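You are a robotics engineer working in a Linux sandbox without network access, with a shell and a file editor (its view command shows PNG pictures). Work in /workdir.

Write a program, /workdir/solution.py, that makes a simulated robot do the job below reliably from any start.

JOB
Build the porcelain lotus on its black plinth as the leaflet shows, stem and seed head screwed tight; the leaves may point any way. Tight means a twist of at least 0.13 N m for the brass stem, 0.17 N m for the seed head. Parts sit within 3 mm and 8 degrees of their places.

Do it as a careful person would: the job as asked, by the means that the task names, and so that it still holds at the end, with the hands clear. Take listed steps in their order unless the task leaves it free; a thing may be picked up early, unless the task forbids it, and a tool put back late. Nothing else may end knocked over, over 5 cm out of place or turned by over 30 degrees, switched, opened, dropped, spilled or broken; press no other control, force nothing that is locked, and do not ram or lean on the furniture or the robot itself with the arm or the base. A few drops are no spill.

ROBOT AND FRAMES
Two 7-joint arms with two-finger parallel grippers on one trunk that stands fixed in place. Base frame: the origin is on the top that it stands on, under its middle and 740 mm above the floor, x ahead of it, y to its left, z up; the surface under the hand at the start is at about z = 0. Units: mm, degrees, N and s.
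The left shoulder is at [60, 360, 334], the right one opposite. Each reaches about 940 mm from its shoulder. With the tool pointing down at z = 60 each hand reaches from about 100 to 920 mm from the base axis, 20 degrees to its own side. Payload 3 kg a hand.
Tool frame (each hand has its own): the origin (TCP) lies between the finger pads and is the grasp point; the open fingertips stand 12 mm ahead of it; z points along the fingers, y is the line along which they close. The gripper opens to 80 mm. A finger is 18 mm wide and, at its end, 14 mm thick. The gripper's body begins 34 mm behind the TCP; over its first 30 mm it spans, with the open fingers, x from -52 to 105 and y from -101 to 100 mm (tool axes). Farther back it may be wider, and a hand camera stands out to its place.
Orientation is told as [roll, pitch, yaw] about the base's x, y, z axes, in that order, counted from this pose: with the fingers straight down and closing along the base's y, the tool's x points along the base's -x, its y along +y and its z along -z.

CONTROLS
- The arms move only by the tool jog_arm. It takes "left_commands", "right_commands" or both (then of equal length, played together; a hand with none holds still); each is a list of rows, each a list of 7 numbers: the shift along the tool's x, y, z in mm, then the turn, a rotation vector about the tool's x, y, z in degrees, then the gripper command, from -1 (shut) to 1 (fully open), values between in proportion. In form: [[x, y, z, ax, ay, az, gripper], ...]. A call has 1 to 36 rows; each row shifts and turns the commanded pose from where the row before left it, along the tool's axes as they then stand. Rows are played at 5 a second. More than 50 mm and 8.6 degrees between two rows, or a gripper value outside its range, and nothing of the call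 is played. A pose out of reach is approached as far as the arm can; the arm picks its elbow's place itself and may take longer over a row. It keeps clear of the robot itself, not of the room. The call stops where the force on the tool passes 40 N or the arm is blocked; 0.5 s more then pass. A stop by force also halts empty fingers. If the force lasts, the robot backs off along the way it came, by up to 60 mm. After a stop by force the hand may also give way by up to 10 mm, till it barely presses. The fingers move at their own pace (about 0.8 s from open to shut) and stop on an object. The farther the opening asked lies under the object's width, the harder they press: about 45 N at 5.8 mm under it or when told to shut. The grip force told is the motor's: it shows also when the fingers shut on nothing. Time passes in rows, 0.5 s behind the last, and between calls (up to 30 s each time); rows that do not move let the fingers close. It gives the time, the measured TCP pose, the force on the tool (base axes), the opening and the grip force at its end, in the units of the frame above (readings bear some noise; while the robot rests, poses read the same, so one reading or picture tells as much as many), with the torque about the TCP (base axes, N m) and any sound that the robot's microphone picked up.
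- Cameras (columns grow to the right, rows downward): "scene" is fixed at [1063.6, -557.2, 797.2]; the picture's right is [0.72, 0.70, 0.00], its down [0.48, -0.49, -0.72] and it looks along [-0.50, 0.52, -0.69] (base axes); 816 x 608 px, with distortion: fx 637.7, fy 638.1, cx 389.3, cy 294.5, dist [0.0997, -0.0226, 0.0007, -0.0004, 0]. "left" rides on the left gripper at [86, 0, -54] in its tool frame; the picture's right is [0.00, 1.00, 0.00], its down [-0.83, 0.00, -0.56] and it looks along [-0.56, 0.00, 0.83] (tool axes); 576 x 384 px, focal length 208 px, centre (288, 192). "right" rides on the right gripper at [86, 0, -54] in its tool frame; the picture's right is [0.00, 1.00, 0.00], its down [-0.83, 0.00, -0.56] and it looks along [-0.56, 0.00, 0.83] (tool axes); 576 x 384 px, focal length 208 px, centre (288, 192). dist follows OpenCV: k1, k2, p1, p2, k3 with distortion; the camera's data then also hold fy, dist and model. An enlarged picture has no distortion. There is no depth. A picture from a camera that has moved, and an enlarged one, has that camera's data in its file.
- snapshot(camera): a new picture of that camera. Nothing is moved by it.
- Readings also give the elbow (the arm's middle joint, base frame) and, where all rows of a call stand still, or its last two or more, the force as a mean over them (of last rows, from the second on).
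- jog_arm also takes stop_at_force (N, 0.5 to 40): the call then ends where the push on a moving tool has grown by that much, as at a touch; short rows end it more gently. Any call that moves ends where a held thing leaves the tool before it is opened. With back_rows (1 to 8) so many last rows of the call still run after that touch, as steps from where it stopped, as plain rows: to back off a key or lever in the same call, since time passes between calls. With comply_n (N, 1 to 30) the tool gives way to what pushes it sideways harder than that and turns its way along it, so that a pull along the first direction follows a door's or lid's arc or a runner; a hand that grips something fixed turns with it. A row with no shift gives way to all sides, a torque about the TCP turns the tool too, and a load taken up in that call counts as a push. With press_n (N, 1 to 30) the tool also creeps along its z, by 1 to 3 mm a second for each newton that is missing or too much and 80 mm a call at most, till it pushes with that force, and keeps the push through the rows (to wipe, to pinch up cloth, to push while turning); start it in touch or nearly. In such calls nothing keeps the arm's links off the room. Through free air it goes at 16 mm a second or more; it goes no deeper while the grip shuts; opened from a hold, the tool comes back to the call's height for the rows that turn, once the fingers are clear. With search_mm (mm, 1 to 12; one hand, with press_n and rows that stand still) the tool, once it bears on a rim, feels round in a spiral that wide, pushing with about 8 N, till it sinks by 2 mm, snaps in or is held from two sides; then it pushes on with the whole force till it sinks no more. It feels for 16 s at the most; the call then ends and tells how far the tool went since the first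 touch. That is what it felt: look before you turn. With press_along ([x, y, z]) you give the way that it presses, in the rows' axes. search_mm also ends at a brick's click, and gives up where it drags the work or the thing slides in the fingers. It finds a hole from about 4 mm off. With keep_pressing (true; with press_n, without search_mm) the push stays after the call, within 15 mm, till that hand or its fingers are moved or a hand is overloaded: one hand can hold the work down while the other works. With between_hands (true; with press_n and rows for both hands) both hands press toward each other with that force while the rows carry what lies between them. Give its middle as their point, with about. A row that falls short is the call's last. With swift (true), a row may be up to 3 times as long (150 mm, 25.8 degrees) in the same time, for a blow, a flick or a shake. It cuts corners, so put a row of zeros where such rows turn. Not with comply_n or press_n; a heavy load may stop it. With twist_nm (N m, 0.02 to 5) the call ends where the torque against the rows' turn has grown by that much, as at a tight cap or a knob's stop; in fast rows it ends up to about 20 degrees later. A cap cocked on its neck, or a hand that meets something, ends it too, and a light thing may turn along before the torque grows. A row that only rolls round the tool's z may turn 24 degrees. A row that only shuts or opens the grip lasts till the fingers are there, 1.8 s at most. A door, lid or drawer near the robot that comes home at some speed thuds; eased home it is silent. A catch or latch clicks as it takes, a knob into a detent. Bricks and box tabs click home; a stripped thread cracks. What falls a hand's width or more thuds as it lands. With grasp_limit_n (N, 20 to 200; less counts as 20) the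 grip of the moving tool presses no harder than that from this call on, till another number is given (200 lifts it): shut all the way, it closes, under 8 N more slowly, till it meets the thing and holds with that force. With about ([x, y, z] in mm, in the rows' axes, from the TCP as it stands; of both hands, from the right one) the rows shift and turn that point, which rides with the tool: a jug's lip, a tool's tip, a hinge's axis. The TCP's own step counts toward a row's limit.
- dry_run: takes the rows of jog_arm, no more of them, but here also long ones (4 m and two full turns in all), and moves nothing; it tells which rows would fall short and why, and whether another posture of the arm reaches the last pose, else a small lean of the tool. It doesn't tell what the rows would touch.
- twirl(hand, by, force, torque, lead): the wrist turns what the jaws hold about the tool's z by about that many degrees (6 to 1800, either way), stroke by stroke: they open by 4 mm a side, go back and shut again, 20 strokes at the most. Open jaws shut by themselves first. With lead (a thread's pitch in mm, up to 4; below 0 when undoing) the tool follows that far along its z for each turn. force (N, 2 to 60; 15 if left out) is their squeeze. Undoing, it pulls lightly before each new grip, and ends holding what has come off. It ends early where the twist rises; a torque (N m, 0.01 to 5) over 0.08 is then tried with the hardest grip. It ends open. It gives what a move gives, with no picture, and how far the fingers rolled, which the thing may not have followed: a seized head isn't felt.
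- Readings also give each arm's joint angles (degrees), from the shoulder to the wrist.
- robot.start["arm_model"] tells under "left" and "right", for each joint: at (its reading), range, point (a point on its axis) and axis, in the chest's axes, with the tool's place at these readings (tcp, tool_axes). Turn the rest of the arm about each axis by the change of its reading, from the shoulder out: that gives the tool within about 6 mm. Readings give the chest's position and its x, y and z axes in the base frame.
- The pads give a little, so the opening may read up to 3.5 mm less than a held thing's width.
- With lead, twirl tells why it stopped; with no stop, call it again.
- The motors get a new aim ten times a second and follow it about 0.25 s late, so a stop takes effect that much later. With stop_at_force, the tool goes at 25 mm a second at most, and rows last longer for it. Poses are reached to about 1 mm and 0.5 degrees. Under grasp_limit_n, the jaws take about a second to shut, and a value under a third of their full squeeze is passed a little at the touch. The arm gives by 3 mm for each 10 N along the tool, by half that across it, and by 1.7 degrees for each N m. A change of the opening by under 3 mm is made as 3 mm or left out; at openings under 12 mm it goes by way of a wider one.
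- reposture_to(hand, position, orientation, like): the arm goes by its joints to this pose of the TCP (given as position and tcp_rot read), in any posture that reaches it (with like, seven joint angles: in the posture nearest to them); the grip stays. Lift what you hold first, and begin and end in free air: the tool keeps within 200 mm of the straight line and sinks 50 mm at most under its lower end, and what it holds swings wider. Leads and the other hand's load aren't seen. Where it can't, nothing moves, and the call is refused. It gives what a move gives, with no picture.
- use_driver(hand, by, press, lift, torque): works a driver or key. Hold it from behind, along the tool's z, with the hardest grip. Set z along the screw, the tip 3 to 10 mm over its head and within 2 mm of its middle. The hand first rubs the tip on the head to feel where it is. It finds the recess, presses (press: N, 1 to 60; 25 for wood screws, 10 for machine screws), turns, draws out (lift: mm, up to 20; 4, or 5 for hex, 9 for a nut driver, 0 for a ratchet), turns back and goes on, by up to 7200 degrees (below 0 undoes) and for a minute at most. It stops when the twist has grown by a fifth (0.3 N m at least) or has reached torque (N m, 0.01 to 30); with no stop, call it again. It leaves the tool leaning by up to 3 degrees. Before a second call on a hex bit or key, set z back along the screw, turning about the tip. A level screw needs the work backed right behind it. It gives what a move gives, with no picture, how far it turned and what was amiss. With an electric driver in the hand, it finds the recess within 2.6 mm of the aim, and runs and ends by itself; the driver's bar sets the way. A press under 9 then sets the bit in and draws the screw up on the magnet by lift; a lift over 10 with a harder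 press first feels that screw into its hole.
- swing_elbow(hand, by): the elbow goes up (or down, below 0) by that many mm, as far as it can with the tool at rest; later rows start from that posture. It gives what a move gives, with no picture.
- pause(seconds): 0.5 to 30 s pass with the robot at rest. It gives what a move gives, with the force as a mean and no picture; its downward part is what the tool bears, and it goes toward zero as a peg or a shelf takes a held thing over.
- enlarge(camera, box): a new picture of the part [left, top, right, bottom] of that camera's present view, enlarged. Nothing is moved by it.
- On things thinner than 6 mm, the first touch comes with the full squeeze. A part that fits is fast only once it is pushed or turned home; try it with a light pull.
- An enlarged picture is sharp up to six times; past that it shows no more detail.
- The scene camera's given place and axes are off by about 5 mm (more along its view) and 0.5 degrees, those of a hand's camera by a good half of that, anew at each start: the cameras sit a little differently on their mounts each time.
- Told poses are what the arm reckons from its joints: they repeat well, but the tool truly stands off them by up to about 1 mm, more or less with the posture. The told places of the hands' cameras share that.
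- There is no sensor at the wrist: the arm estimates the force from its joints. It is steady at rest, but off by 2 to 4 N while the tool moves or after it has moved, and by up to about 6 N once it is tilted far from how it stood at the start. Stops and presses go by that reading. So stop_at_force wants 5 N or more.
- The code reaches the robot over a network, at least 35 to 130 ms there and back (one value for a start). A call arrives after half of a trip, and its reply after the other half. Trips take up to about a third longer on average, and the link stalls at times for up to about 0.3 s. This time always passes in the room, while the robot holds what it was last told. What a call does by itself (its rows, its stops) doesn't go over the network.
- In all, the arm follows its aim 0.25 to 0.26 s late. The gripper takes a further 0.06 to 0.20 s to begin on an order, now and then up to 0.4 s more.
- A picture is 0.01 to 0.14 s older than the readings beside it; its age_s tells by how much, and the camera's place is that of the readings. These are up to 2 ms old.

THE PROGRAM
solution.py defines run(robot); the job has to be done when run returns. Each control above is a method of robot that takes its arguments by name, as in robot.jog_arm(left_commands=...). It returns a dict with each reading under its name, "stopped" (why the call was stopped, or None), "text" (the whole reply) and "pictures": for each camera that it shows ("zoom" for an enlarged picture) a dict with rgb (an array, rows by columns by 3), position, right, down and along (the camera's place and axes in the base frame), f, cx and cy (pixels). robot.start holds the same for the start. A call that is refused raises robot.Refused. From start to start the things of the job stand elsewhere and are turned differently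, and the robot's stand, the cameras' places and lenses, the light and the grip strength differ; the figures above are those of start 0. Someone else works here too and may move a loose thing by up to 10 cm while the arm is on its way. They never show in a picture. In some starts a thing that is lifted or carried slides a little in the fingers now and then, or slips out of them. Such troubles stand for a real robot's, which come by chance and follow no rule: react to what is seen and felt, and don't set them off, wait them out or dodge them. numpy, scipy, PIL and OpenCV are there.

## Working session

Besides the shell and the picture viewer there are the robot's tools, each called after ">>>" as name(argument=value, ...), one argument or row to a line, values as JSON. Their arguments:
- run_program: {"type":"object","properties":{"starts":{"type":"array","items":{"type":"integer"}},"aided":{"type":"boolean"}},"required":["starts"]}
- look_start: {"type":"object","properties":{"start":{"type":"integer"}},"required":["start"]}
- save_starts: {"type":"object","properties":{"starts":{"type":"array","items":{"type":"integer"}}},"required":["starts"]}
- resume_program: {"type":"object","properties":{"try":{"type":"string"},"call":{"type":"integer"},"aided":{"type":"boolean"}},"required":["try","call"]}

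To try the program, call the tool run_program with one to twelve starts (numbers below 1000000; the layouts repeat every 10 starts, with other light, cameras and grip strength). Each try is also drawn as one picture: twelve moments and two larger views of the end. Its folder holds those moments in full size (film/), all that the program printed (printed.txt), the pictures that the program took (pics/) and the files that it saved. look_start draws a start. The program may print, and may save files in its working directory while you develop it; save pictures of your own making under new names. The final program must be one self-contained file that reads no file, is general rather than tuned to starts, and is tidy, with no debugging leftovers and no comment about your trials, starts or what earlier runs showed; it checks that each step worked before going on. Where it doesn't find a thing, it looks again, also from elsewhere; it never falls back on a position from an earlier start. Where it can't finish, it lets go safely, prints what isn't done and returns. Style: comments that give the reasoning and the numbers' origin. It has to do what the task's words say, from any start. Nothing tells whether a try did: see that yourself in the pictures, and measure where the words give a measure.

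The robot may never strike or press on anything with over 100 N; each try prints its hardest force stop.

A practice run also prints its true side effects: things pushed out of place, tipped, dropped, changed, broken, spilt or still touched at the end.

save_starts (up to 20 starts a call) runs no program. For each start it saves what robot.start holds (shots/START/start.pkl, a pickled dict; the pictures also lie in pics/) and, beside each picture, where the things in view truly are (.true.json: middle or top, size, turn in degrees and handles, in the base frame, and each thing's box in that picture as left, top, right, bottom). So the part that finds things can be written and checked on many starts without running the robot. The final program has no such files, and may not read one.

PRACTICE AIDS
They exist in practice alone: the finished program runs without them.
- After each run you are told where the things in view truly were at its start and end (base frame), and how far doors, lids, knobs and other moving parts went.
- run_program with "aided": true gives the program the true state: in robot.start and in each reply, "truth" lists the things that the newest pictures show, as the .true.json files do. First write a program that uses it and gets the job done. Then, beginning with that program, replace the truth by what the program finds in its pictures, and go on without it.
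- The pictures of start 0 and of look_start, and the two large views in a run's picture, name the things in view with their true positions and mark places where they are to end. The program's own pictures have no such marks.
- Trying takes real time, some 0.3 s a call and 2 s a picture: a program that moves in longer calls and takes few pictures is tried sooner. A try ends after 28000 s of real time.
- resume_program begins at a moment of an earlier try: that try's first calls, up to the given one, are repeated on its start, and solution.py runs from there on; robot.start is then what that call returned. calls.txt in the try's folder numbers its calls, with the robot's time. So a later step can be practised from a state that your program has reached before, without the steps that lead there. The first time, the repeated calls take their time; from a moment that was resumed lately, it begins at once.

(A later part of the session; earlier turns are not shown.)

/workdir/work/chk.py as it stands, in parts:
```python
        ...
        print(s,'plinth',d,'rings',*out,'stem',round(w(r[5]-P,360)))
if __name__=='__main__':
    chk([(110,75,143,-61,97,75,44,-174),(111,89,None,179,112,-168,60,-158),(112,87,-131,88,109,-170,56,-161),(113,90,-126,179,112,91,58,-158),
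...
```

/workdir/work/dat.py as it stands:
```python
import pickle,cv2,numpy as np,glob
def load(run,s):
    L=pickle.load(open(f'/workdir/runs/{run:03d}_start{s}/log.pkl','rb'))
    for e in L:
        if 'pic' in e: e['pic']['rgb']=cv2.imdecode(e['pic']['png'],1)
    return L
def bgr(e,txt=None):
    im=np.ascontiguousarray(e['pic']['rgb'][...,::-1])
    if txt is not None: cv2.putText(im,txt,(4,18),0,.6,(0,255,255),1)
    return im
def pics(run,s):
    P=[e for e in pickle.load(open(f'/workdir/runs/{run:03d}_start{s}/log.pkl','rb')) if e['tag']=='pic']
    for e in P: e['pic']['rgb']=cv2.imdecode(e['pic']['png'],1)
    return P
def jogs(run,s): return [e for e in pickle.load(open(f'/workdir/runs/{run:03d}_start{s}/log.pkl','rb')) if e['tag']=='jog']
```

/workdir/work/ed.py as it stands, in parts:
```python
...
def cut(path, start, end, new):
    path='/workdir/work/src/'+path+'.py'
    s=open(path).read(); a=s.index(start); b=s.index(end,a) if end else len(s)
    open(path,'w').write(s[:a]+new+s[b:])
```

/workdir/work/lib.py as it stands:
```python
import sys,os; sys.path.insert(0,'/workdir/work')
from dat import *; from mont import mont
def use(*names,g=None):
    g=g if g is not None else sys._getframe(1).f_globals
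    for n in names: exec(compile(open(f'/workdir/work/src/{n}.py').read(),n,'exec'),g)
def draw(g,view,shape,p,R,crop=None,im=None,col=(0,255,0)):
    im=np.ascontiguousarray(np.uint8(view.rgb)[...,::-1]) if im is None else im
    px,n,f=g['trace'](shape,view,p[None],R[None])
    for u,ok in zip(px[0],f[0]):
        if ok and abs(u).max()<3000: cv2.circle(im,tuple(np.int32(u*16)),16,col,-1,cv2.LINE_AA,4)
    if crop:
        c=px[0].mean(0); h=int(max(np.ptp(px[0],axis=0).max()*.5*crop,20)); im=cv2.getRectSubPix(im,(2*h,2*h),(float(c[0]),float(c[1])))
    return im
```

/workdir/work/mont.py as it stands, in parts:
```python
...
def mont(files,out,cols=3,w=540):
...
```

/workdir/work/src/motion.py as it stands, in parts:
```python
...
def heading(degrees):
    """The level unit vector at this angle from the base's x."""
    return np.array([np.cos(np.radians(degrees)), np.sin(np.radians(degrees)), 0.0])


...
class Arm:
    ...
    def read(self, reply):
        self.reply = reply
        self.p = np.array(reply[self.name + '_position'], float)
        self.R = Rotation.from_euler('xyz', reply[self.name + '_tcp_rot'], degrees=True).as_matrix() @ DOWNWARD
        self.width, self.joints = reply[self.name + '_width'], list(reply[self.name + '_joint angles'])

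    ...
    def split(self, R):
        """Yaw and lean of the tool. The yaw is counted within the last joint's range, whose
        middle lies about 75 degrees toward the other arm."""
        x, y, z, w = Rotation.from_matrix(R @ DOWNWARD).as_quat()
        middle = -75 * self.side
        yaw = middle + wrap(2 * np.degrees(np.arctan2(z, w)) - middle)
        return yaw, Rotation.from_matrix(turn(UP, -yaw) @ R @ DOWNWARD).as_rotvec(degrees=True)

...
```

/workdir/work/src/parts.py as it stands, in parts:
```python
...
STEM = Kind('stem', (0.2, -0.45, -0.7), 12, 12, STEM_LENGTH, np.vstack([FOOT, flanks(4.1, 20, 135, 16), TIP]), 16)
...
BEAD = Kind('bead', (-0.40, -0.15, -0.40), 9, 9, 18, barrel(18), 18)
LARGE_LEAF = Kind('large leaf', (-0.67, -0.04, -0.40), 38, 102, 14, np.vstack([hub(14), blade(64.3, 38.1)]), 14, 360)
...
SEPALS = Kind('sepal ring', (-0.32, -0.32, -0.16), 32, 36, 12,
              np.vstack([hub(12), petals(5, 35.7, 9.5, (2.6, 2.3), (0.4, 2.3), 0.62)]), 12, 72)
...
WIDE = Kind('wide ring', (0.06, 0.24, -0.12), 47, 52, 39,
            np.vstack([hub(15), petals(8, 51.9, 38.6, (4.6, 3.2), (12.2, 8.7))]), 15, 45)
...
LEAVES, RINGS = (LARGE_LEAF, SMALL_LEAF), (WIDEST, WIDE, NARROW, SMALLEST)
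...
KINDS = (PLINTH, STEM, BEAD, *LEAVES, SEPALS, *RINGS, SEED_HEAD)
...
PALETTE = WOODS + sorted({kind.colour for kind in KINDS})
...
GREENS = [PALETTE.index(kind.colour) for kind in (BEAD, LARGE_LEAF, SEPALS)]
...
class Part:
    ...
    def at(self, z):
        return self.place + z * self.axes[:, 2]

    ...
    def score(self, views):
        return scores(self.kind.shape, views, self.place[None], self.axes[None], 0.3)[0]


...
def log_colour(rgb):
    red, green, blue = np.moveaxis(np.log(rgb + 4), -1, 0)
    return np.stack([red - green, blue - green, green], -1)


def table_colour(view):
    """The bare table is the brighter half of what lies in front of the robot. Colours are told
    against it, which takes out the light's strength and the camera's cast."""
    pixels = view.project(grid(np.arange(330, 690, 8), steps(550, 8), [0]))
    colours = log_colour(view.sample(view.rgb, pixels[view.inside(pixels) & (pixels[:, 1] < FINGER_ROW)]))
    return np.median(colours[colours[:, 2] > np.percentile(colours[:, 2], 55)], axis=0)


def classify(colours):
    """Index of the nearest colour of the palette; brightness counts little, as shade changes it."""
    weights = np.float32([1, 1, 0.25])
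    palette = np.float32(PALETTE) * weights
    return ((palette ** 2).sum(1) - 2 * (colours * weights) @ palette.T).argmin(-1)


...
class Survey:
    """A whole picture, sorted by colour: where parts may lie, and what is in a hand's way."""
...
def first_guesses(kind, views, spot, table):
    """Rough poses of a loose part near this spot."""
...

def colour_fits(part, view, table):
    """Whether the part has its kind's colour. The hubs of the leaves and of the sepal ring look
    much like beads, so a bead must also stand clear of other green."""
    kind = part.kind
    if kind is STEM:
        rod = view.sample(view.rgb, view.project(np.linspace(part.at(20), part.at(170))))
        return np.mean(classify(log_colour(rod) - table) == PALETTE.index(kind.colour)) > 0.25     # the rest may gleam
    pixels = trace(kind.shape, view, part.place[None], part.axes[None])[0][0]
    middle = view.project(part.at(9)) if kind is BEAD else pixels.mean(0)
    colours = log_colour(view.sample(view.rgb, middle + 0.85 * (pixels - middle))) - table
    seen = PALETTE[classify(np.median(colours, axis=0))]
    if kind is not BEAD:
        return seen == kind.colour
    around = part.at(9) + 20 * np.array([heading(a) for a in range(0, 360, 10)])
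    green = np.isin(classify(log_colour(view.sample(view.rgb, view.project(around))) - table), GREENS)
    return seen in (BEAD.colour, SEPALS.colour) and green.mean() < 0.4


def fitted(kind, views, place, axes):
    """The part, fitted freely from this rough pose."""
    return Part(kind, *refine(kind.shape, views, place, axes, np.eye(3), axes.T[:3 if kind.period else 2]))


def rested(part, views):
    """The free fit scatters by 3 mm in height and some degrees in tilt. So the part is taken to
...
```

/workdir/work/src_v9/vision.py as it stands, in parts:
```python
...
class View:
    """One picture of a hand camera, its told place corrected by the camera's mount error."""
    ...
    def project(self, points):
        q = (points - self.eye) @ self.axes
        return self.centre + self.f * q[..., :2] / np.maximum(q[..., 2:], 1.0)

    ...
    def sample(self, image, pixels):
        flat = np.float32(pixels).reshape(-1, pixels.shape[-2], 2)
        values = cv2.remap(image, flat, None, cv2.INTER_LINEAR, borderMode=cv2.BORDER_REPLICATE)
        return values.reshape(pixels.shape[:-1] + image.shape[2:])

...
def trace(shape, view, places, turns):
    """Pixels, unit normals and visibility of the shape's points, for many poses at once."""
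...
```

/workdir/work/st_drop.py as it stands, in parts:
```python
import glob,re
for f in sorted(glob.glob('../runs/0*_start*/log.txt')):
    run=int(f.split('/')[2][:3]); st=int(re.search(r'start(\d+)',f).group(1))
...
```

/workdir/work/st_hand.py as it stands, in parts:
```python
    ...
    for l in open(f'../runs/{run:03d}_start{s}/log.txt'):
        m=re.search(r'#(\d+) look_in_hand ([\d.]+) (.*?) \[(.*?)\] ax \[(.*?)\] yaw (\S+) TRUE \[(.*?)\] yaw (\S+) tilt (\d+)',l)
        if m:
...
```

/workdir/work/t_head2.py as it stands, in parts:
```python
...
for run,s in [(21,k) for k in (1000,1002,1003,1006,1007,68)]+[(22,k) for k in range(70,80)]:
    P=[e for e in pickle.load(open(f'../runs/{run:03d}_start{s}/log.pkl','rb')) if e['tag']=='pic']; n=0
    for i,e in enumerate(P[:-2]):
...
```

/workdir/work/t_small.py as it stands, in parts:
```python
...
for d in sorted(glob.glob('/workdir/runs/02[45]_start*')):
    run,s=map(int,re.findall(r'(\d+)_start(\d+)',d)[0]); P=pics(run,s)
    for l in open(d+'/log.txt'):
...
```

View /workdir/work/a.png

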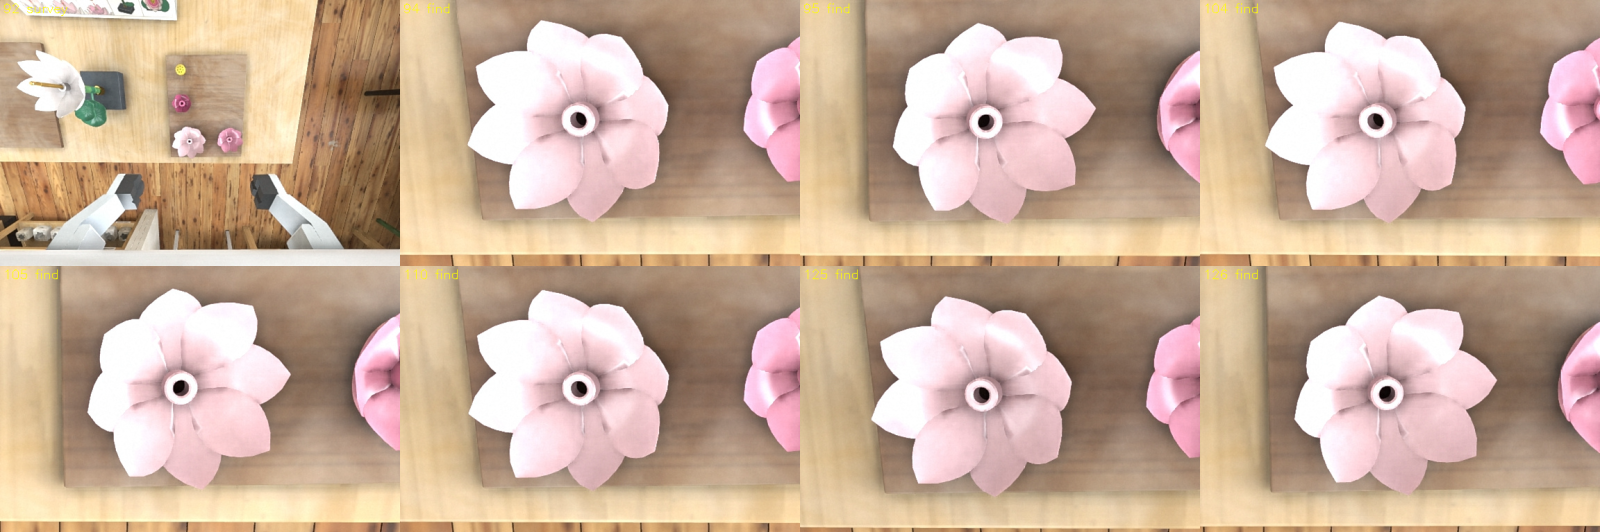

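```bash
cd /workdir/work; cat t_find.py; cat > t_w.py <<'E'
from lib import *
use('motion','vision','parts')
np.set_printoptions(suppress=True, precision=2, linewidth=200)
P=pics(30,4006)
for sv,a,b in ((92,94,95),(123,125,126)):
    print(P[sv]['ctx'],P[sv]['hand'])
    S=Survey(View(P[sv]['pic'],P[sv]['mount']))
    views=[View(P[n]['pic'],P[n]['mount']) for n in (a,b)]
    spot=np.array([[636,308.8,20.]])
    for g in first_guesses(WIDE,views,spot,S.table):
        p=rested(fitted(WIDE,views,*g),views)
        out=[]
        for view in views:
            pixels = trace(WIDE.shape, view, p.place[None], p.axes[None])[0][0]
            middle=pixels.mean(0)
            for f in (0.85,0.6):
                c=log_colour(view.sample(view.rgb, middle + f * (pixels - middle))) - S.table
                out.append((np.median(c,0),classify(np.median(c,0))))
        print(p.place,p.tilt,p.score(views),colour_fits(p,views[0],S.table),out)
print(PALETTE)
E
python t_w.py
```

```text
from lib import *
import time
use('motion','vision','parts')
cal=pickle.load(open('cal.pkl','rb'))
NAMES={'plinth':PLINTH,'brass':STEM,'bead':BEAD,'large':LARGE_LEAF,'small lotus':SMALL_LEAF,'sepal':SEPALS,'widest':WIDEST,'wide p':WIDE,'narrow':NARROW,'smallest':SMALLEST,'seed':SEED_HEAD}
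OFF={LARGE_LEAF:46.5,SMALL_LEAF:35.5,NARROW:2,SEPALS:3.1}
def kind_of(n): return next((k for s,k in NAMES.items() if s in n),None)
a=np.column_stack([[0,1,0],[-.8271,0,-.5621],[-.5621,0,.8271]])
from collections import defaultdict
E=defaultdict(list); TM=defaultdict(list); ims=[]; CE=[]; WR=defaultdict(list)
for s in range(20,30):
    L=load(14,s); M={}; TB={}; SV={}
    for h in('left','right'):
        e=next(e for e in L if e['hand']==h and e['tag']=='fingers'); c=e['pic']; R=np.column_stack([c['right'],c['down'],c['along']])@a.T
        t=time.time(); M[h],sc=mount_error(c,c['position']-R@[86.3,0,-54.5],R,80); TM['cal'].append(time.time()-t); CE.append(np.r_[M[h]-cal[s,h][:6],sc])
        e=next(e for e in L if e['hand']==h and e['tag']=='survey'); v=View(e['pic'],M[h]); TB[h]=table_colour(v); t=time.time(); SV[h]=Survey(v); 0 and print(s,h,'leaflet',None if SV[h].leaflet is None else (SV[h].leaflet[:,0].max().round(),SV[h].leaflet[:,1].min().round(),SV[h].leaflet[:,1].max().round()),end=';'); TM['survey'].append(time.time()-t)
        for k in KINDS:
            if k is not PLINTH and (k in (STEM,BEAD,*LEAVES,SEPALS))!=(h=='right'): continue
            T=[np.array(t['centre'])+(17.8*heading(t['yaw']) if k in LEAVES else 0) for t in e['truth'] if kind_of(t['name']) is k]; t=time.time(); sp=SV[h].spots(k); TM['spots'].append(time.time()-t)
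            d=[int(min([np.hypot(*(p[0]-q)[:2]) for q in T],default=999)) for _,p in sp]
            if sum(x<22 for x in d[:len(T)])<len(T): print('spots',s,h,k.name,len(T),d)
            E['extra '+k.name].append(len(sp)-len(T))
    for i,e in enumerate(L):
        if not e['tag'].startswith('A '): continue
        h=e['hand']; k=kind_of(e['tag']); V=[View(x['pic'],M[h]) for x in L[i:i+2]]; c=(V[0].eye+V[1].eye)/2+[50,0,0]
        t=min([t for t in L[i-1]['truth'] if kind_of(t['name']) is k],key=lambda t:np.hypot(*(t['centre']-c)[:2]))
        near=np.array([*t['centre'][:2],20])+[4,-5,0]+(17.8*heading(t['yaw']) if k in LEAVES else 0); t0=time.time(); sc,P=recognise(k,V,np.array([near,near+180*UP] if k is STEM else [near]),TB[h]); TM[k.name].append(time.time()-t0)
        if P is None: print('MISS',s,k.name); continue
        err=np.r_[P.at(k.top/2)+heading(t['yaw'])*OFF.get(k,0)-t['centre'],wrap(P.yaw-t['yaw'],k.period) if k.period else 0,P.tilt-t['tilt'],sc]; E[k.name].append(err)
        if abs(err[:3]).max()>2.5 or abs(err[3:5]).max()>3.5 or t['tilt']>80: print(s,k.name,t['tilt'],err.round(2)); ims+=[draw(globals(),v,k.shape,P.place,P.axes,crop=2.4) for v in V]
        for k2 in KINDS:
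            if k2 not in (k,PLINTH) and s%3==0:
                n2=P.at(10) if k2 is BEAD else near
                WR[k2.name].append((round(recognise(k2,V,np.array([n2,n2+180*UP] if k2 is STEM else [n2]),TB[h])[0],2),k.name))
print('cal',np.mean(CE,0).round(2),np.std(CE,0).round(2),np.min(CE,0)[-1])
for n,v in E.items():
    if n.startswith('extra'): print(n,max(v),end='; ')
print()
for n,v in E.items():
    if not n.startswith('extra'): v=np.array(v); print(f'{n:14s}',len(v),'mean',v.mean(0).round(2),'max',abs(v).max(0)[:5].round(1),'min sc',v[:,5].min().round(2),'wrong',[(float(a),b) for a,b in sorted(WR[n])[-1:]])
print({k:round(max(v),2) for k,v in TM.items()})
if ims: mont(ims[:18],'a.png',6,280)
find/survey/survey left
[623.22 297.97  10.  ] 0.0 0.8645928462008896 False [(array([-0.07,  0.23,  0.09], dtype=float32), np.int64(8)), (array([-0.02,  0.23,  0.04], dtype=float32), np.int64(8)), (array([-0.02,  0.23,  0.05], dtype=float32), np.int64(8)), (array([0.01, 0.23, 0.02], dtype=float32), np.int64(10))]
[613.41 308.99   1.47] 20.629527824470088 0.24909959976094528 True [(array([0.02, 0.24, 0.01], dtype=float32), np.int64(10)), (array([ 0.05,  0.23, -0.04], dtype=float32), np.int64(10)), (array([0.01, 0.23, 0.01], dtype=float32), np.int64(10)), (array([ 0.03,  0.23, -0.01], dtype=float32), np.int64(10))]
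find/survey/survey left
[623.27 297.89  10.  ] 1.2074182697257333e-06 0.8726731152332075 True [(array([0.01, 0.24, 0.  ], dtype=float32), np.int64(10)), (array([ 0.05,  0.24, -0.07], dtype=float32), np.int64(10)), (array([0.  , 0.24, 0.  ], dtype=float32), np.int64(10)), (array([ 0.04,  0.24, -0.03], dtype=float32), np.int64(10))]
[612.96 311.    -0.43] 21.801765170970565 0.22916168699036255 True [(array([ 0.07,  0.24, -0.14], dtype=float32), np.int64(10)), (array([ 0.07,  0.24, -0.16], dtype=float32), np.int64(10)), (array([ 0.07,  0.24, -0.06], dtype=float32), np.int64(10)), (array([ 0.07,  0.23, -0.07], dtype=float32), np.int64(10))]
[(0, 0, 0), (0.06, 0.04, -0.5), (0.08, 0.0, -1.1), (0.22, -0.14, -0.35), (-0.67, -0.04, -0.4), (-0.4, -0.15, -0.4), (-0.32, -0.32, -0.16), (-0.16, 0.25, -0.73), (-0.09, 0.2, 0.06), (-0.02, -0.66, 0.03), (0.06, 0.24, -0.12), (0.2, -0.45, -0.7), (0.3, 0.35, -0.56), (0.62, 0.52, -1.17)]
```

```bash
cd /workdir/work; nproc; cat > t_col.py <<'E'
from lib import *
import glob,re
from multiprocessing import Pool
cv2.setNumThreads(1)
use('motion','vision','parts')
np.set_printoptions(suppress=True, precision=2, linewidth=200)
BY={k.name:k for k in KINDS}
def one(d):
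    m=re.search(r'(\d+)_start(\d+)',d); run,s=int(m[1]),int(m[2])
    try: P=pics(run,s)
    except Exception: return []
    out=[]
    for l in open(d+'/log.txt'):
        m=re.search(r'#(\d+) recognise (.*?) at \[(.*?)\] ([\d.]+)',l)
        if not m: continue
        n,k=int(m[1]),BY[m[2]]; spot=np.array([[float(v) for v in m[3].split()]])
        if k is STEM or spot[0,2]>100 or n>=len(P): continue
        t=re.search(r'TRUE \[(.*?)\]',l)
        if not t: continue
        t=np.array([float(v) for v in t[1].split(',')])
        right=np.hypot(*(t-spot[0])[:2])<25+20*(k in LEAVES)
        sv=[e for e in P[:n] if e['ctx'].endswith('survey') and e['hand']==P[n]['hand']][-1]
        table=table_colour(View(sv['pic'],sv['mount']))
        for k2 in ([k] if k not in RINGS or not right else [r for r in RINGS if abs(RINGS.index(r)-RINGS.index(k))<=1]):
            views=[View(P[i]['pic'],P[i]['mount']) for i in (n-1,n)]
            parts=[rested(fitted(k2,views,*g),views) for g in first_guesses(k2,views,spot,table)]
            if not parts: out.append((run,s,n,k.name,k2.name,right,0,False)); continue
            p=max(parts,key=lambda p:p.score(views))
            out.append((run,s,n,k.name,k2.name,right,round(p.score(views),2),bool(colour_fits(p,views[0],table))))
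    return out
if __name__=='__main__':
    ds=[d for d in sorted(glob.glob('/workdir/runs/0*_start*')) if int(d.split('/')[-1][:3])>=22 and os.path.exists(d+'/log.pkl')]
    R=sum(Pool(os.cpu_count()).map(one,ds,1),[])
    pickle.dump(R,open('col.pkl','wb'))
    for k in KINDS:
        r=[x for x in R if x[3]==x[4]==k.name and x[5]]
        if not r: continue
        sc=np.array([x[6] for x in r])
        print(k.name,len(r),'score pct',np.percentile(sc,[0,5,50]),'rejected by colour',[x[:3]+x[6:7] for x in r if not x[7] and x[6]>.36])
        print('    wrong',sorted([(x[6],x[7],x[3],x[:3]) for x in R if x[4]==k.name and (x[3]!=x[4] or not x[5])])[-4:])
E
time python t_col.py
```

```text
2
bead 212 score pct [0.37 0.42 0.69] rejected by colour []
    wrong [(np.float64(0.51), True, 'bead', (29, 126, 44)), (np.float64(0.52), False, 'bead', (24, 2007, 22))]
large leaf 80 score pct [0.59 0.7  0.76] rejected by colour [(23, 2000, 125, np.float64(0.73)), (23, 2000, 135, np.float64(0.74)), (23, 2000, 141, np.float64(0.8)), (23, 2000, 149, np.float64(0.73)), (24, 2001, 199, np.float64(0.71)), (24, 2002, 151, np.float64(0.75)), (24, 2007, 90, np.float64(0.76)), (24, 2007, 168, np.float64(0.74)), (24, 2007, 231, np.float64(0.61)), (24, 2007, 241, np.float64(0.59)), (24, 2007, 247, np.float64(0.61))]
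    wrong [(np.float64(0.57), False, 'large leaf', (23, 2000, 127)), (np.float64(0.6), False, 'large leaf', (23, 2000, 151)), (np.float64(0.62), False, 'large leaf', (24, 2007, 233)), (np.float64(0.64), False, 'large leaf', (24, 2007, 243))]
small leaf 40 score pct [0.73 0.74 0.76] rejected by colour []
    wrong [(np.float64(0.54), True, 'small leaf', (24, 2007, 175)), (np.float64(0.57), True, 'small leaf', (24, 2007, 196)), (np.float64(0.75), False, 'small leaf', (24, 2007, 217)), (np.float64(0.76), False, 'small leaf', (24, 2007, 133))]
sepal ring 47 score pct [0.72 0.76 0.78] rejected by colour []
    wrong [(np.float64(0.78), True, 'sepal ring', (25, 2015, 189)), (np.float64(0.79), True, 'sepal ring', (25, 2015, 140)), (np.float64(0.79), True, 'sepal ring', (25, 2015, 154)), (np.float64(0.81), True, 'sepal ring', (25, 2015, 182))]
widest ring 62 score pct [0.75 0.77 0.85] rejected by colour []
    wrong [(np.float64(0.42), False, 'wide ring', (22, 71, 95)), (np.float64(0.42), False, 'wide ring', (24, 2006, 129)), (np.float64(0.43), False, 'wide ring', (26, 93, 104)), (np.float64(0.45), False, 'wide ring', (24, 2004, 169))]
wide ring 69 score pct [0.46 0.77 0.87] rejected by colour [(30, 4006, 95, np.float64(0.86)), (30, 4006, 105, np.float64(0.87)), (30, 4006, 111, np.float64(0.87)), (30, 4006, 117, np.float64(0.87))]
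    wrong [(np.float64(0.39), False, 'narrow ring', (29, 127, 107)), (np.float64(0.4), False, 'narrow ring', (22, 79, 106)), (np.float64(0.4), True, 'narrow ring', (26, 2023, 117)), (np.float64(0.41), False, 'widest ring', (24, 2006, 47))]
narrow ring 67 score pct [0.7  0.73 0.82] rejected by colour []
    wrong [(np.float64(0.4), False, 'wide ring', (24, 2002, 117)), (np.float64(0.4), False, 'wide ring', (24, 2002, 188)), (np.float64(0.4), False, 'wide ring', (24, 2003, 87)), (np.float64(0.41), False, 'wide ring', (24, 2004, 169))]
smallest ring 57 score pct [0.68 0.7  0.81] rejected by colour []
    wrong [(np.float64(0.44), False, 'narrow ring', (22, 71, 115)), (np.float64(0.44), False, 'narrow ring', (22, 79, 106)), (np.float64(0.45), False, 'narrow ring', (24, 2007, 203)), (np.float64(0.48), False, 'narrow ring', (29, 120, 106))]
seed head 250 score pct [0.33 0.35 0.59] rejected by colour []
    wrong [(np.float64(0.62), True, 'seed head', (25, 2015, 99)), (np.float64(0.63), True, 'seed head', (30, 4005, 153)), (np.float64(0.64), True, 'seed head', (30, 4004, 136)), (np.float64(0.68), True, 'seed head', (25, 2017, 65))]
real	5m32.074s
user	10m21.199s
sys	0m22.918s
```

```bash
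cd /workdir/work; cat > t_w.py <<'E'
from lib import *
import re
use('motion','vision','parts')
np.set_printoptions(suppress=True, precision=2, linewidth=200)
BY={k.name:k for k in KINDS}; ims=[]
for run,s,n in ((23,2000,125),(23,2000,127),(24,2001,199),(24,2002,151),(24,2007,90),(24,2007,231),(24,2007,217),(24,2007,175)):
    P=pics(run,s)
    l=[l for l in open(f'/workdir/runs/{run:03d}_start{s}/log.txt') if f'#{n} recognise' in l][0]
    m=re.search(r'#(\d+) recognise (.*?) at \[(.*?)\] ([\d.]+)',l); k=BY[m[2]]; spot=np.array([[float(v) for v in m[3].split()]])
    sv=[e for e in P[:n] if e['ctx'].endswith('survey') and e['hand']==P[n]['hand']][-1]
    table=table_colour(View(sv['pic'],sv['mount']))
    views=[View(P[i]['pic'],P[i]['mount']) for i in (n-1,n)]
    p=max([rested(fitted(k,views,*g),views) for g in first_guesses(k,views,spot,table)],key=lambda p:p.score(views))
    out=[]
    for view in views:
        pixels = trace(k.shape, view, p.place[None], p.axes[None])[0][0]; middle=pixels.mean(0)
        c=np.median(log_colour(view.sample(view.rgb, middle + .85 * (pixels - middle))) - table,0); out+=[c,int(classify(c))]
    print(l.strip()[:200]); print('   ',p.place,round(p.tilt),round(p.score(views),2),*out)
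    ims.append(draw(globals(),views[0],k.shape,p.place,p.axes))
mont(ims,'a.png',4,400)
E
python t_w.py
```

```text
[ 541.8]   #125 recognise large leaf at [ 620.   -399.22   20.  ] 0.00 None TRUE [632.0, -414.0, 17.0] yaw 124.0 tilt 0
    [ 656.89 -451.62   10.  ] 0 0.73 [-0.47 -0.01 -0.19] 5 [-0.52 -0.01 -0.08] 4
[ 546.0]   #127 recognise large leaf at [ 510.   -331.22   20.  ] 0.00 None TRUE [632.0, -414.0, 17.0] yaw 124.0 tilt 0
    [ 512.87 -292.56   10.  ] 0 0.57 [-0.35 -0.   -0.41] 5 [-0.28  0.01 -0.46] 5
[ 840.9]   #199 recognise large leaf at [ 344.   -381.19   20.  ] 0.71 large leaf [ 281.34 -383.9    10.  ] ax [-0.  -0.  57.3] yaw 1.8 TRUE [328.0, -382.0, 17.0] yaw 2.0 tilt 0
    [ 281.34 -383.89   10.  ] 0 0.71 [-0.5  -0.   -0.14] 5 [-0.54 -0.02 -0.26] 4
[ 713.5]   #151 recognise large leaf at [ 656.   -355.65   20.  ] 0.74 large leaf [ 711.32 -386.05    1.31] ax [11.05  0.75 56.22] yaw 151.6 TRUE [673.0, -362.0, 14.0] yaw 151.0 tilt 10
    [ 679.48 -355.68   54.82] 72 0.75 [0.01 0.01 0.07] 0 [ 0.1  -0.13 -0.23] 3
[ 323.4]   #90 recognise large leaf at [ 670.   -408.46   20.  ] 0.70 large leaf [ 617.15 -370.04   24.13] ax [18.42  0.22 54.25] yaw -34.4 TRUE [655.0, -396.0, 17.0] yaw -35.0 tilt 18
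    [ 687.48 -338.11   40.19] 74 0.76 [ 0.06 -0.08 -0.17] 0 [ 0.07 -0.09 -0.25] 0
[ 910.2]   #231 recognise large leaf at [ 646.   -226.83   20.  ] 0.00 None TRUE [651.0, -239.0, 17.0] yaw 113.0 tilt 0
    [ 664.95 -141.39    0.22] 24 0.61 [-0.39 -0.03 -0.64] 5 [-0.29 -0.03 -0.26] 5
[ 845.0]   #217 recognise small leaf at [ 672.   -394.52   20.  ] 0.51 small leaf [ 649.91 -450.72   16.26] ax [ 0.   0.  57.3] yaw 60.5 TRUE [627.0, -123.0, 7.0] yaw 154.0 tilt 0
    [ 696.42 -332.94    5.18] 75 0.75 [ 0.07 -0.08 -0.14] 0 [ 0.06 -0.08 -0.18] 0
[ 635.7]   #175 recognise small leaf at [ 680.   -290.66   20.  ] 0.58 small leaf [ 679.81 -348.51    3.96] ax [ 4.9  -3.23 56.99] yaw 92.4 TRUE [627.0, -123.0, 7.0] yaw 154.0 tilt 0
    [ 681.46 -349.13    0.  ] 0 0.54 [-0.65 -0.05 -0.37] 4 [-0.63 -0.05 -0.24] 4
```

View /workdir/work/a.png

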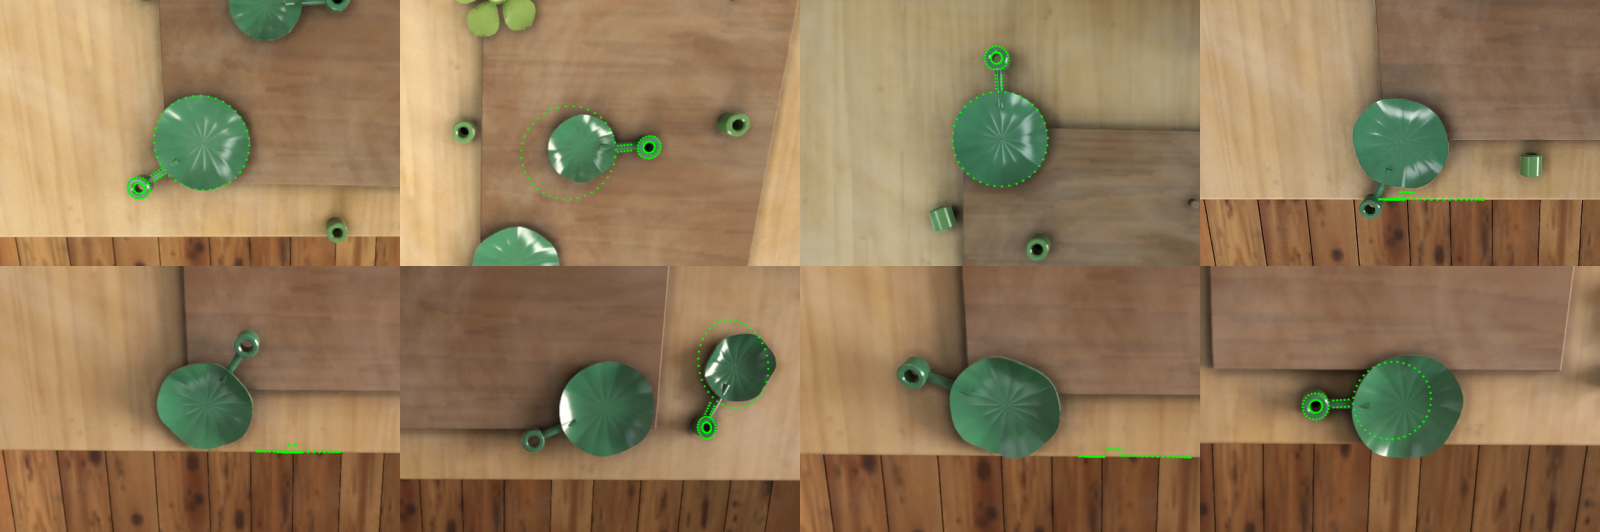

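```bash
cd /workdir/work; cp -r src src_v10; cat > e19.py <<'E'
from ed import *
cut('parts','def colour_fits','def fitted','''def colour_fits(part, view, table):
    """Whether the part has its kind's colour. A leaf's hub and stalk fit either leaf, so its blade
    must be green up to the rim. These hubs look much like beads, so a bead must stand clear of green."""
    def colours(pixels):
        return log_colour(view.sample(view.rgb, pixels)) - table

    def filled(points, labels):
        return np.isin(classify(colours(view.project(points))), labels).mean()

    kind, around = part.kind, np.array([heading(a) for a in range(0, 360, 10)])
    if kind is STEM:
        return filled(np.linspace(part.at(20), part.at(170)), PALETTE.index(kind.colour)) > 0.25    # the rest may gleam
    if kind in LEAVES:
        return filled(part.place + (0.85 * kind.size * around + [kind.reach - kind.size, 0, 11]) @ part.axes.T, GREENS) > 0.65
    pixels = trace(kind.shape, view, part.place[None], part.axes[None])[0][0]
    middle = view.project(part.at(9)) if kind is BEAD else pixels.mean(0)
    seen = PALETTE[classify(np.median(colours(middle + 0.85 * (pixels - middle)), axis=0))]
    if kind is BEAD:
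        return seen in (BEAD.colour, SEPALS.colour) and filled(part.at(9) + 20 * around, GREENS) < 0.4
    return seen == kind.colour or (kind in RINGS and part.score([view]) > 0.62)      # glare may bleach its petals


''')
E
cat ed.py; python e19.py; cat > t_lf.py <<'E'
from lib import *
import glob,re
from multiprocessing import Pool
cv2.setNumThreads(1)
use('motion','vision','parts')
BY={k.name:k for k in KINDS}
def one(d):
    m=re.search(r'(\d+)_start(\d+)',d); run,s=int(m[1]),int(m[2])
    try: P=pics(run,s)
    except Exception: return []
    out=[]
    for l in open(d+'/log.txt'):
        m=re.search(r'#(\d+) recognise (.*?) at \[(.*?)\] ([\d.]+)',l)
        if not m: continue
        n,k=int(m[1]),BY[m[2]]; spot=np.array([[float(v) for v in m[3].split()]])
        if k not in LEAVES or n>=len(P): continue
        sv=[e for e in P[:n] if e['ctx'].endswith('survey') and e['hand']==P[n]['hand']][-1]
        table=table_colour(View(sv['pic'],sv['mount']))
        T={t['name'][:5]:t for t in P[n]['truth'] or [] if 'lotus leaf' in t['name']}
        for k2 in LEAVES:
            views=[View(P[i]['pic'],P[i]['mount']) for i in (n-1,n)]
            for g in first_guesses(k2,views,spot,table):
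                p=rested(fitted(k2,views,*g),views); sc=p.score(views)
                if sc<.36: continue
                around=np.array([heading(a) for a in range(0,360,10)]); v=views[0]
                f=np.isin(classify(log_colour(v.sample(v.rgb,v.project(p.place + (0.85 * k2.size * around + [k2.reach - k2.size, 0, 11]) @ p.axes.T)))-table),GREENS).mean()
                t=T.get(k2.name[:5]); c=p.place+p.axes[:,0]*(46.5 if k2 is LARGE_LEAF else 35.5)
                out.append((k2.name,bool(t and np.hypot(*(c-t['centre'])[:2])<7),round(float(f),2),round(float(sc),2),round(p.tilt),run,s,n))
    return out
if __name__=='__main__':
    ds=[d for d in sorted(glob.glob('/workdir/runs/0*_start*')) if int(d.split('/')[-1][:3])>=22 and os.path.exists(d+'/log.pkl')]
    R=sum(Pool(2).map(one,ds,1),[])
    for k in LEAVES:
        r=sorted(x[2:] for x in R if x[0]==k.name and x[1]); print(k.name,'right',len(r),r[:8])
        r=sorted(x[2:] for x in R if x[0]==k.name and not x[1]); print(k.name,'wrong',len(r),r[-8:])
E
time python t_lf.py
```

```text
def sub(path, a, b, n=1):
    path='/workdir/work/src/'+path+'.py' if '.' not in path else path
    s=open(path).read()
    assert s.count(a)>=1, (path, a[:60])
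    assert n==0 or s.count(a)==1, ('ambiguous', path, a[:60])
    open(path,'w').write(s.replace(a,b))
def cut(path, start, end, new):
    path='/workdir/work/src/'+path+'.py'
    s=open(path).read(); a=s.index(start); b=s.index(end,a) if end else len(s)
    open(path,'w').write(s[:a]+new+s[b:])
large leaf right 87 [(0.5, 0.52, 80, 24, 2007, 241), (0.53, 0.51, 81, 24, 2007, 247), (0.72, 0.77, 0, 22, 76, 34), (0.72, 0.79, 0, 22, 72, 34), (0.72, 0.79, 0, 29, 138, 43), (0.75, 0.74, 0, 24, 82, 34), (0.75, 0.77, 0, 24, 2006, 54), (0.75, 0.78, 0, 29, 122, 34)]
large leaf wrong 117 [(0.81, 0.52, 0, 29, 125, 34), (0.86, 0.41, 50, 24, 2001, 145), (0.89, 0.54, 0, 30, 4005, 34), (0.94, 0.51, 0, 23, 2008, 31), (0.94, 0.53, 0, 29, 138, 35), (0.97, 0.49, 0, 22, 78, 35), (0.97, 0.53, 0, 26, 98, 34), (0.97, 0.54, 8, 29, 128, 43)]
small leaf right 53 [(0.78, 0.75, 0, 22, 76, 54), (0.78, 0.75, 0, 23, 2000, 137), (0.78, 0.76, 0, 23, 2000, 127), (0.78, 0.77, 0, 29, 122, 54), (0.81, 0.75, 0, 26, 96, 54), (0.81, 0.76, 0, 23, 2000, 151), (0.81, 0.76, 0, 30, 4002, 54), (0.81, 0.76, 0, 30, 4006, 54)]
small leaf wrong 141 [(1.0, 0.52, 0, 29, 121, 34), (1.0, 0.54, 0, 24, 2007, 147), (1.0, 0.54, 0, 24, 2007, 154), (1.0, 0.54, 0, 24, 2007, 175), (1.0, 0.56, 0, 24, 2007, 253), (1.0, 0.57, 0, 24, 2004, 176), (1.0, 0.57, 12, 24, 2007, 133), (1.0, 0.6, 0, 24, 2007, 210)]
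real	1m19.118s
user	2m28.384s
sys	0m5.027s
```

```bash
cd /workdir/work; sed -i 's/GREENS) > 0.65/GREENS) > 0.6/' src/parts.py; cat > t_lf2.py <<'E'
from lib import *
import glob,re
from multiprocessing import Pool
cv2.setNumThreads(1)
G={}
for v in ('src_v10','src'):
    G[v]={'__name__':'__main__'}
    for n in ('motion','vision','parts'): exec(compile(open(f'{v}/{n}.py').read(),n,'exec'),G[v])
def one(d):
    m=re.search(r'(\d+)_start(\d+)',d); run,s=int(m[1]),int(m[2])
    try: P=pics(run,s)
    except Exception: return []
    out=[]
    for l in open(d+'/log.txt'):
        m=re.search(r'#(\d+) recognise (.*? leaf) at \[(.*?)\] ([\d.]+)',l)
        if not m: continue
        n=int(m[1]); spot=np.array([[float(v) for v in m[3].split()]])
        if n>=len(P): continue
        sv=[e for e in P[:n] if e['ctx'].endswith('survey') and e['hand']==P[n]['hand']][-1]
        T={t['name'][:5]:t for t in P[n]['truth'] or [] if 'lotus leaf' in t['name']}
        for name in {m[2],'large leaf'}:
            res=[]
            for v,g in G.items():
                k=[k for k in g['KINDS'] if k.name==name][0]
                table=g['table_colour'](g['View'](sv['pic'],sv['mount']))
                views=[g['View'](P[i]['pic'],P[i]['mount']) for i in (n-1,n)]
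                sc,p=g['recognise'](k,views,spot,table)
                if sc<=.36: res.append('none'); continue
                t=T.get(name[:5]); c=p.place+p.axes[:,0]*(46.5 if name[0]=='l' else 35.5)
                res.append('right' if t and np.hypot(*(c-t['centre'])[:2])<7 else 'WRONG')
            out.append((name,m[2],*res,run,s,n,round(float(sc),2)))
    return out
if __name__=='__main__':
    from collections import Counter
    ds=[d for d in sorted(glob.glob('/workdir/runs/0*_start*')) if int(d.split('/')[-1][:3])>=22 and os.path.exists(d+'/log.pkl')]
    R=sum(Pool(2).map(one,ds,1),[])
    for k,c in Counter(x[:4] for x in R).items(): print(k,c,[x[4:] for x in R if x[:4]==k][:6] if 'WRONG' in k or k[2]!=k[3] else '')
E
time python t_lf2.py
```

```text
('large leaf', 'large leaf', 'right', 'right') 71 
('small leaf', 'small leaf', 'right', 'right') 40 
('large leaf', 'small leaf', 'none', 'none') 35 
('large leaf', 'small leaf', 'WRONG', 'none') 5 [(22, 73, 62, 0.0), (22, 79, 54, 0.23), (29, 121, 54, 0.3), (29, 138, 64, 0.0), (30, 4000, 54, 0.0)]
('large leaf', 'large leaf', 'none', 'right') 6 [(23, 2000, 125, 0.73), (23, 2000, 135, 0.74), (23, 2000, 141, 0.73), (23, 2000, 149, 0.73), (24, 2001, 199, 0.71), (24, 2007, 168, 0.74)]
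('large leaf', 'large leaf', 'none', 'none') 12 
('large leaf', 'large leaf', 'WRONG', 'none') 1 [(23, 2000, 151, 0.0)]
('small leaf', 'small leaf', 'WRONG', 'WRONG') 6 [(23, 2008, 31, 0.53), (24, 2007, 133, 0.57), (24, 2007, 154, 0.54), (24, 2007, 175, 0.54), (24, 2007, 196, 0.57), (24, 2007, 217, 0.54)]
('large leaf', 'small leaf', 'right', 'right') 6 
real	1m45.666s
user	3m17.758s
sys	0m7.103s
```

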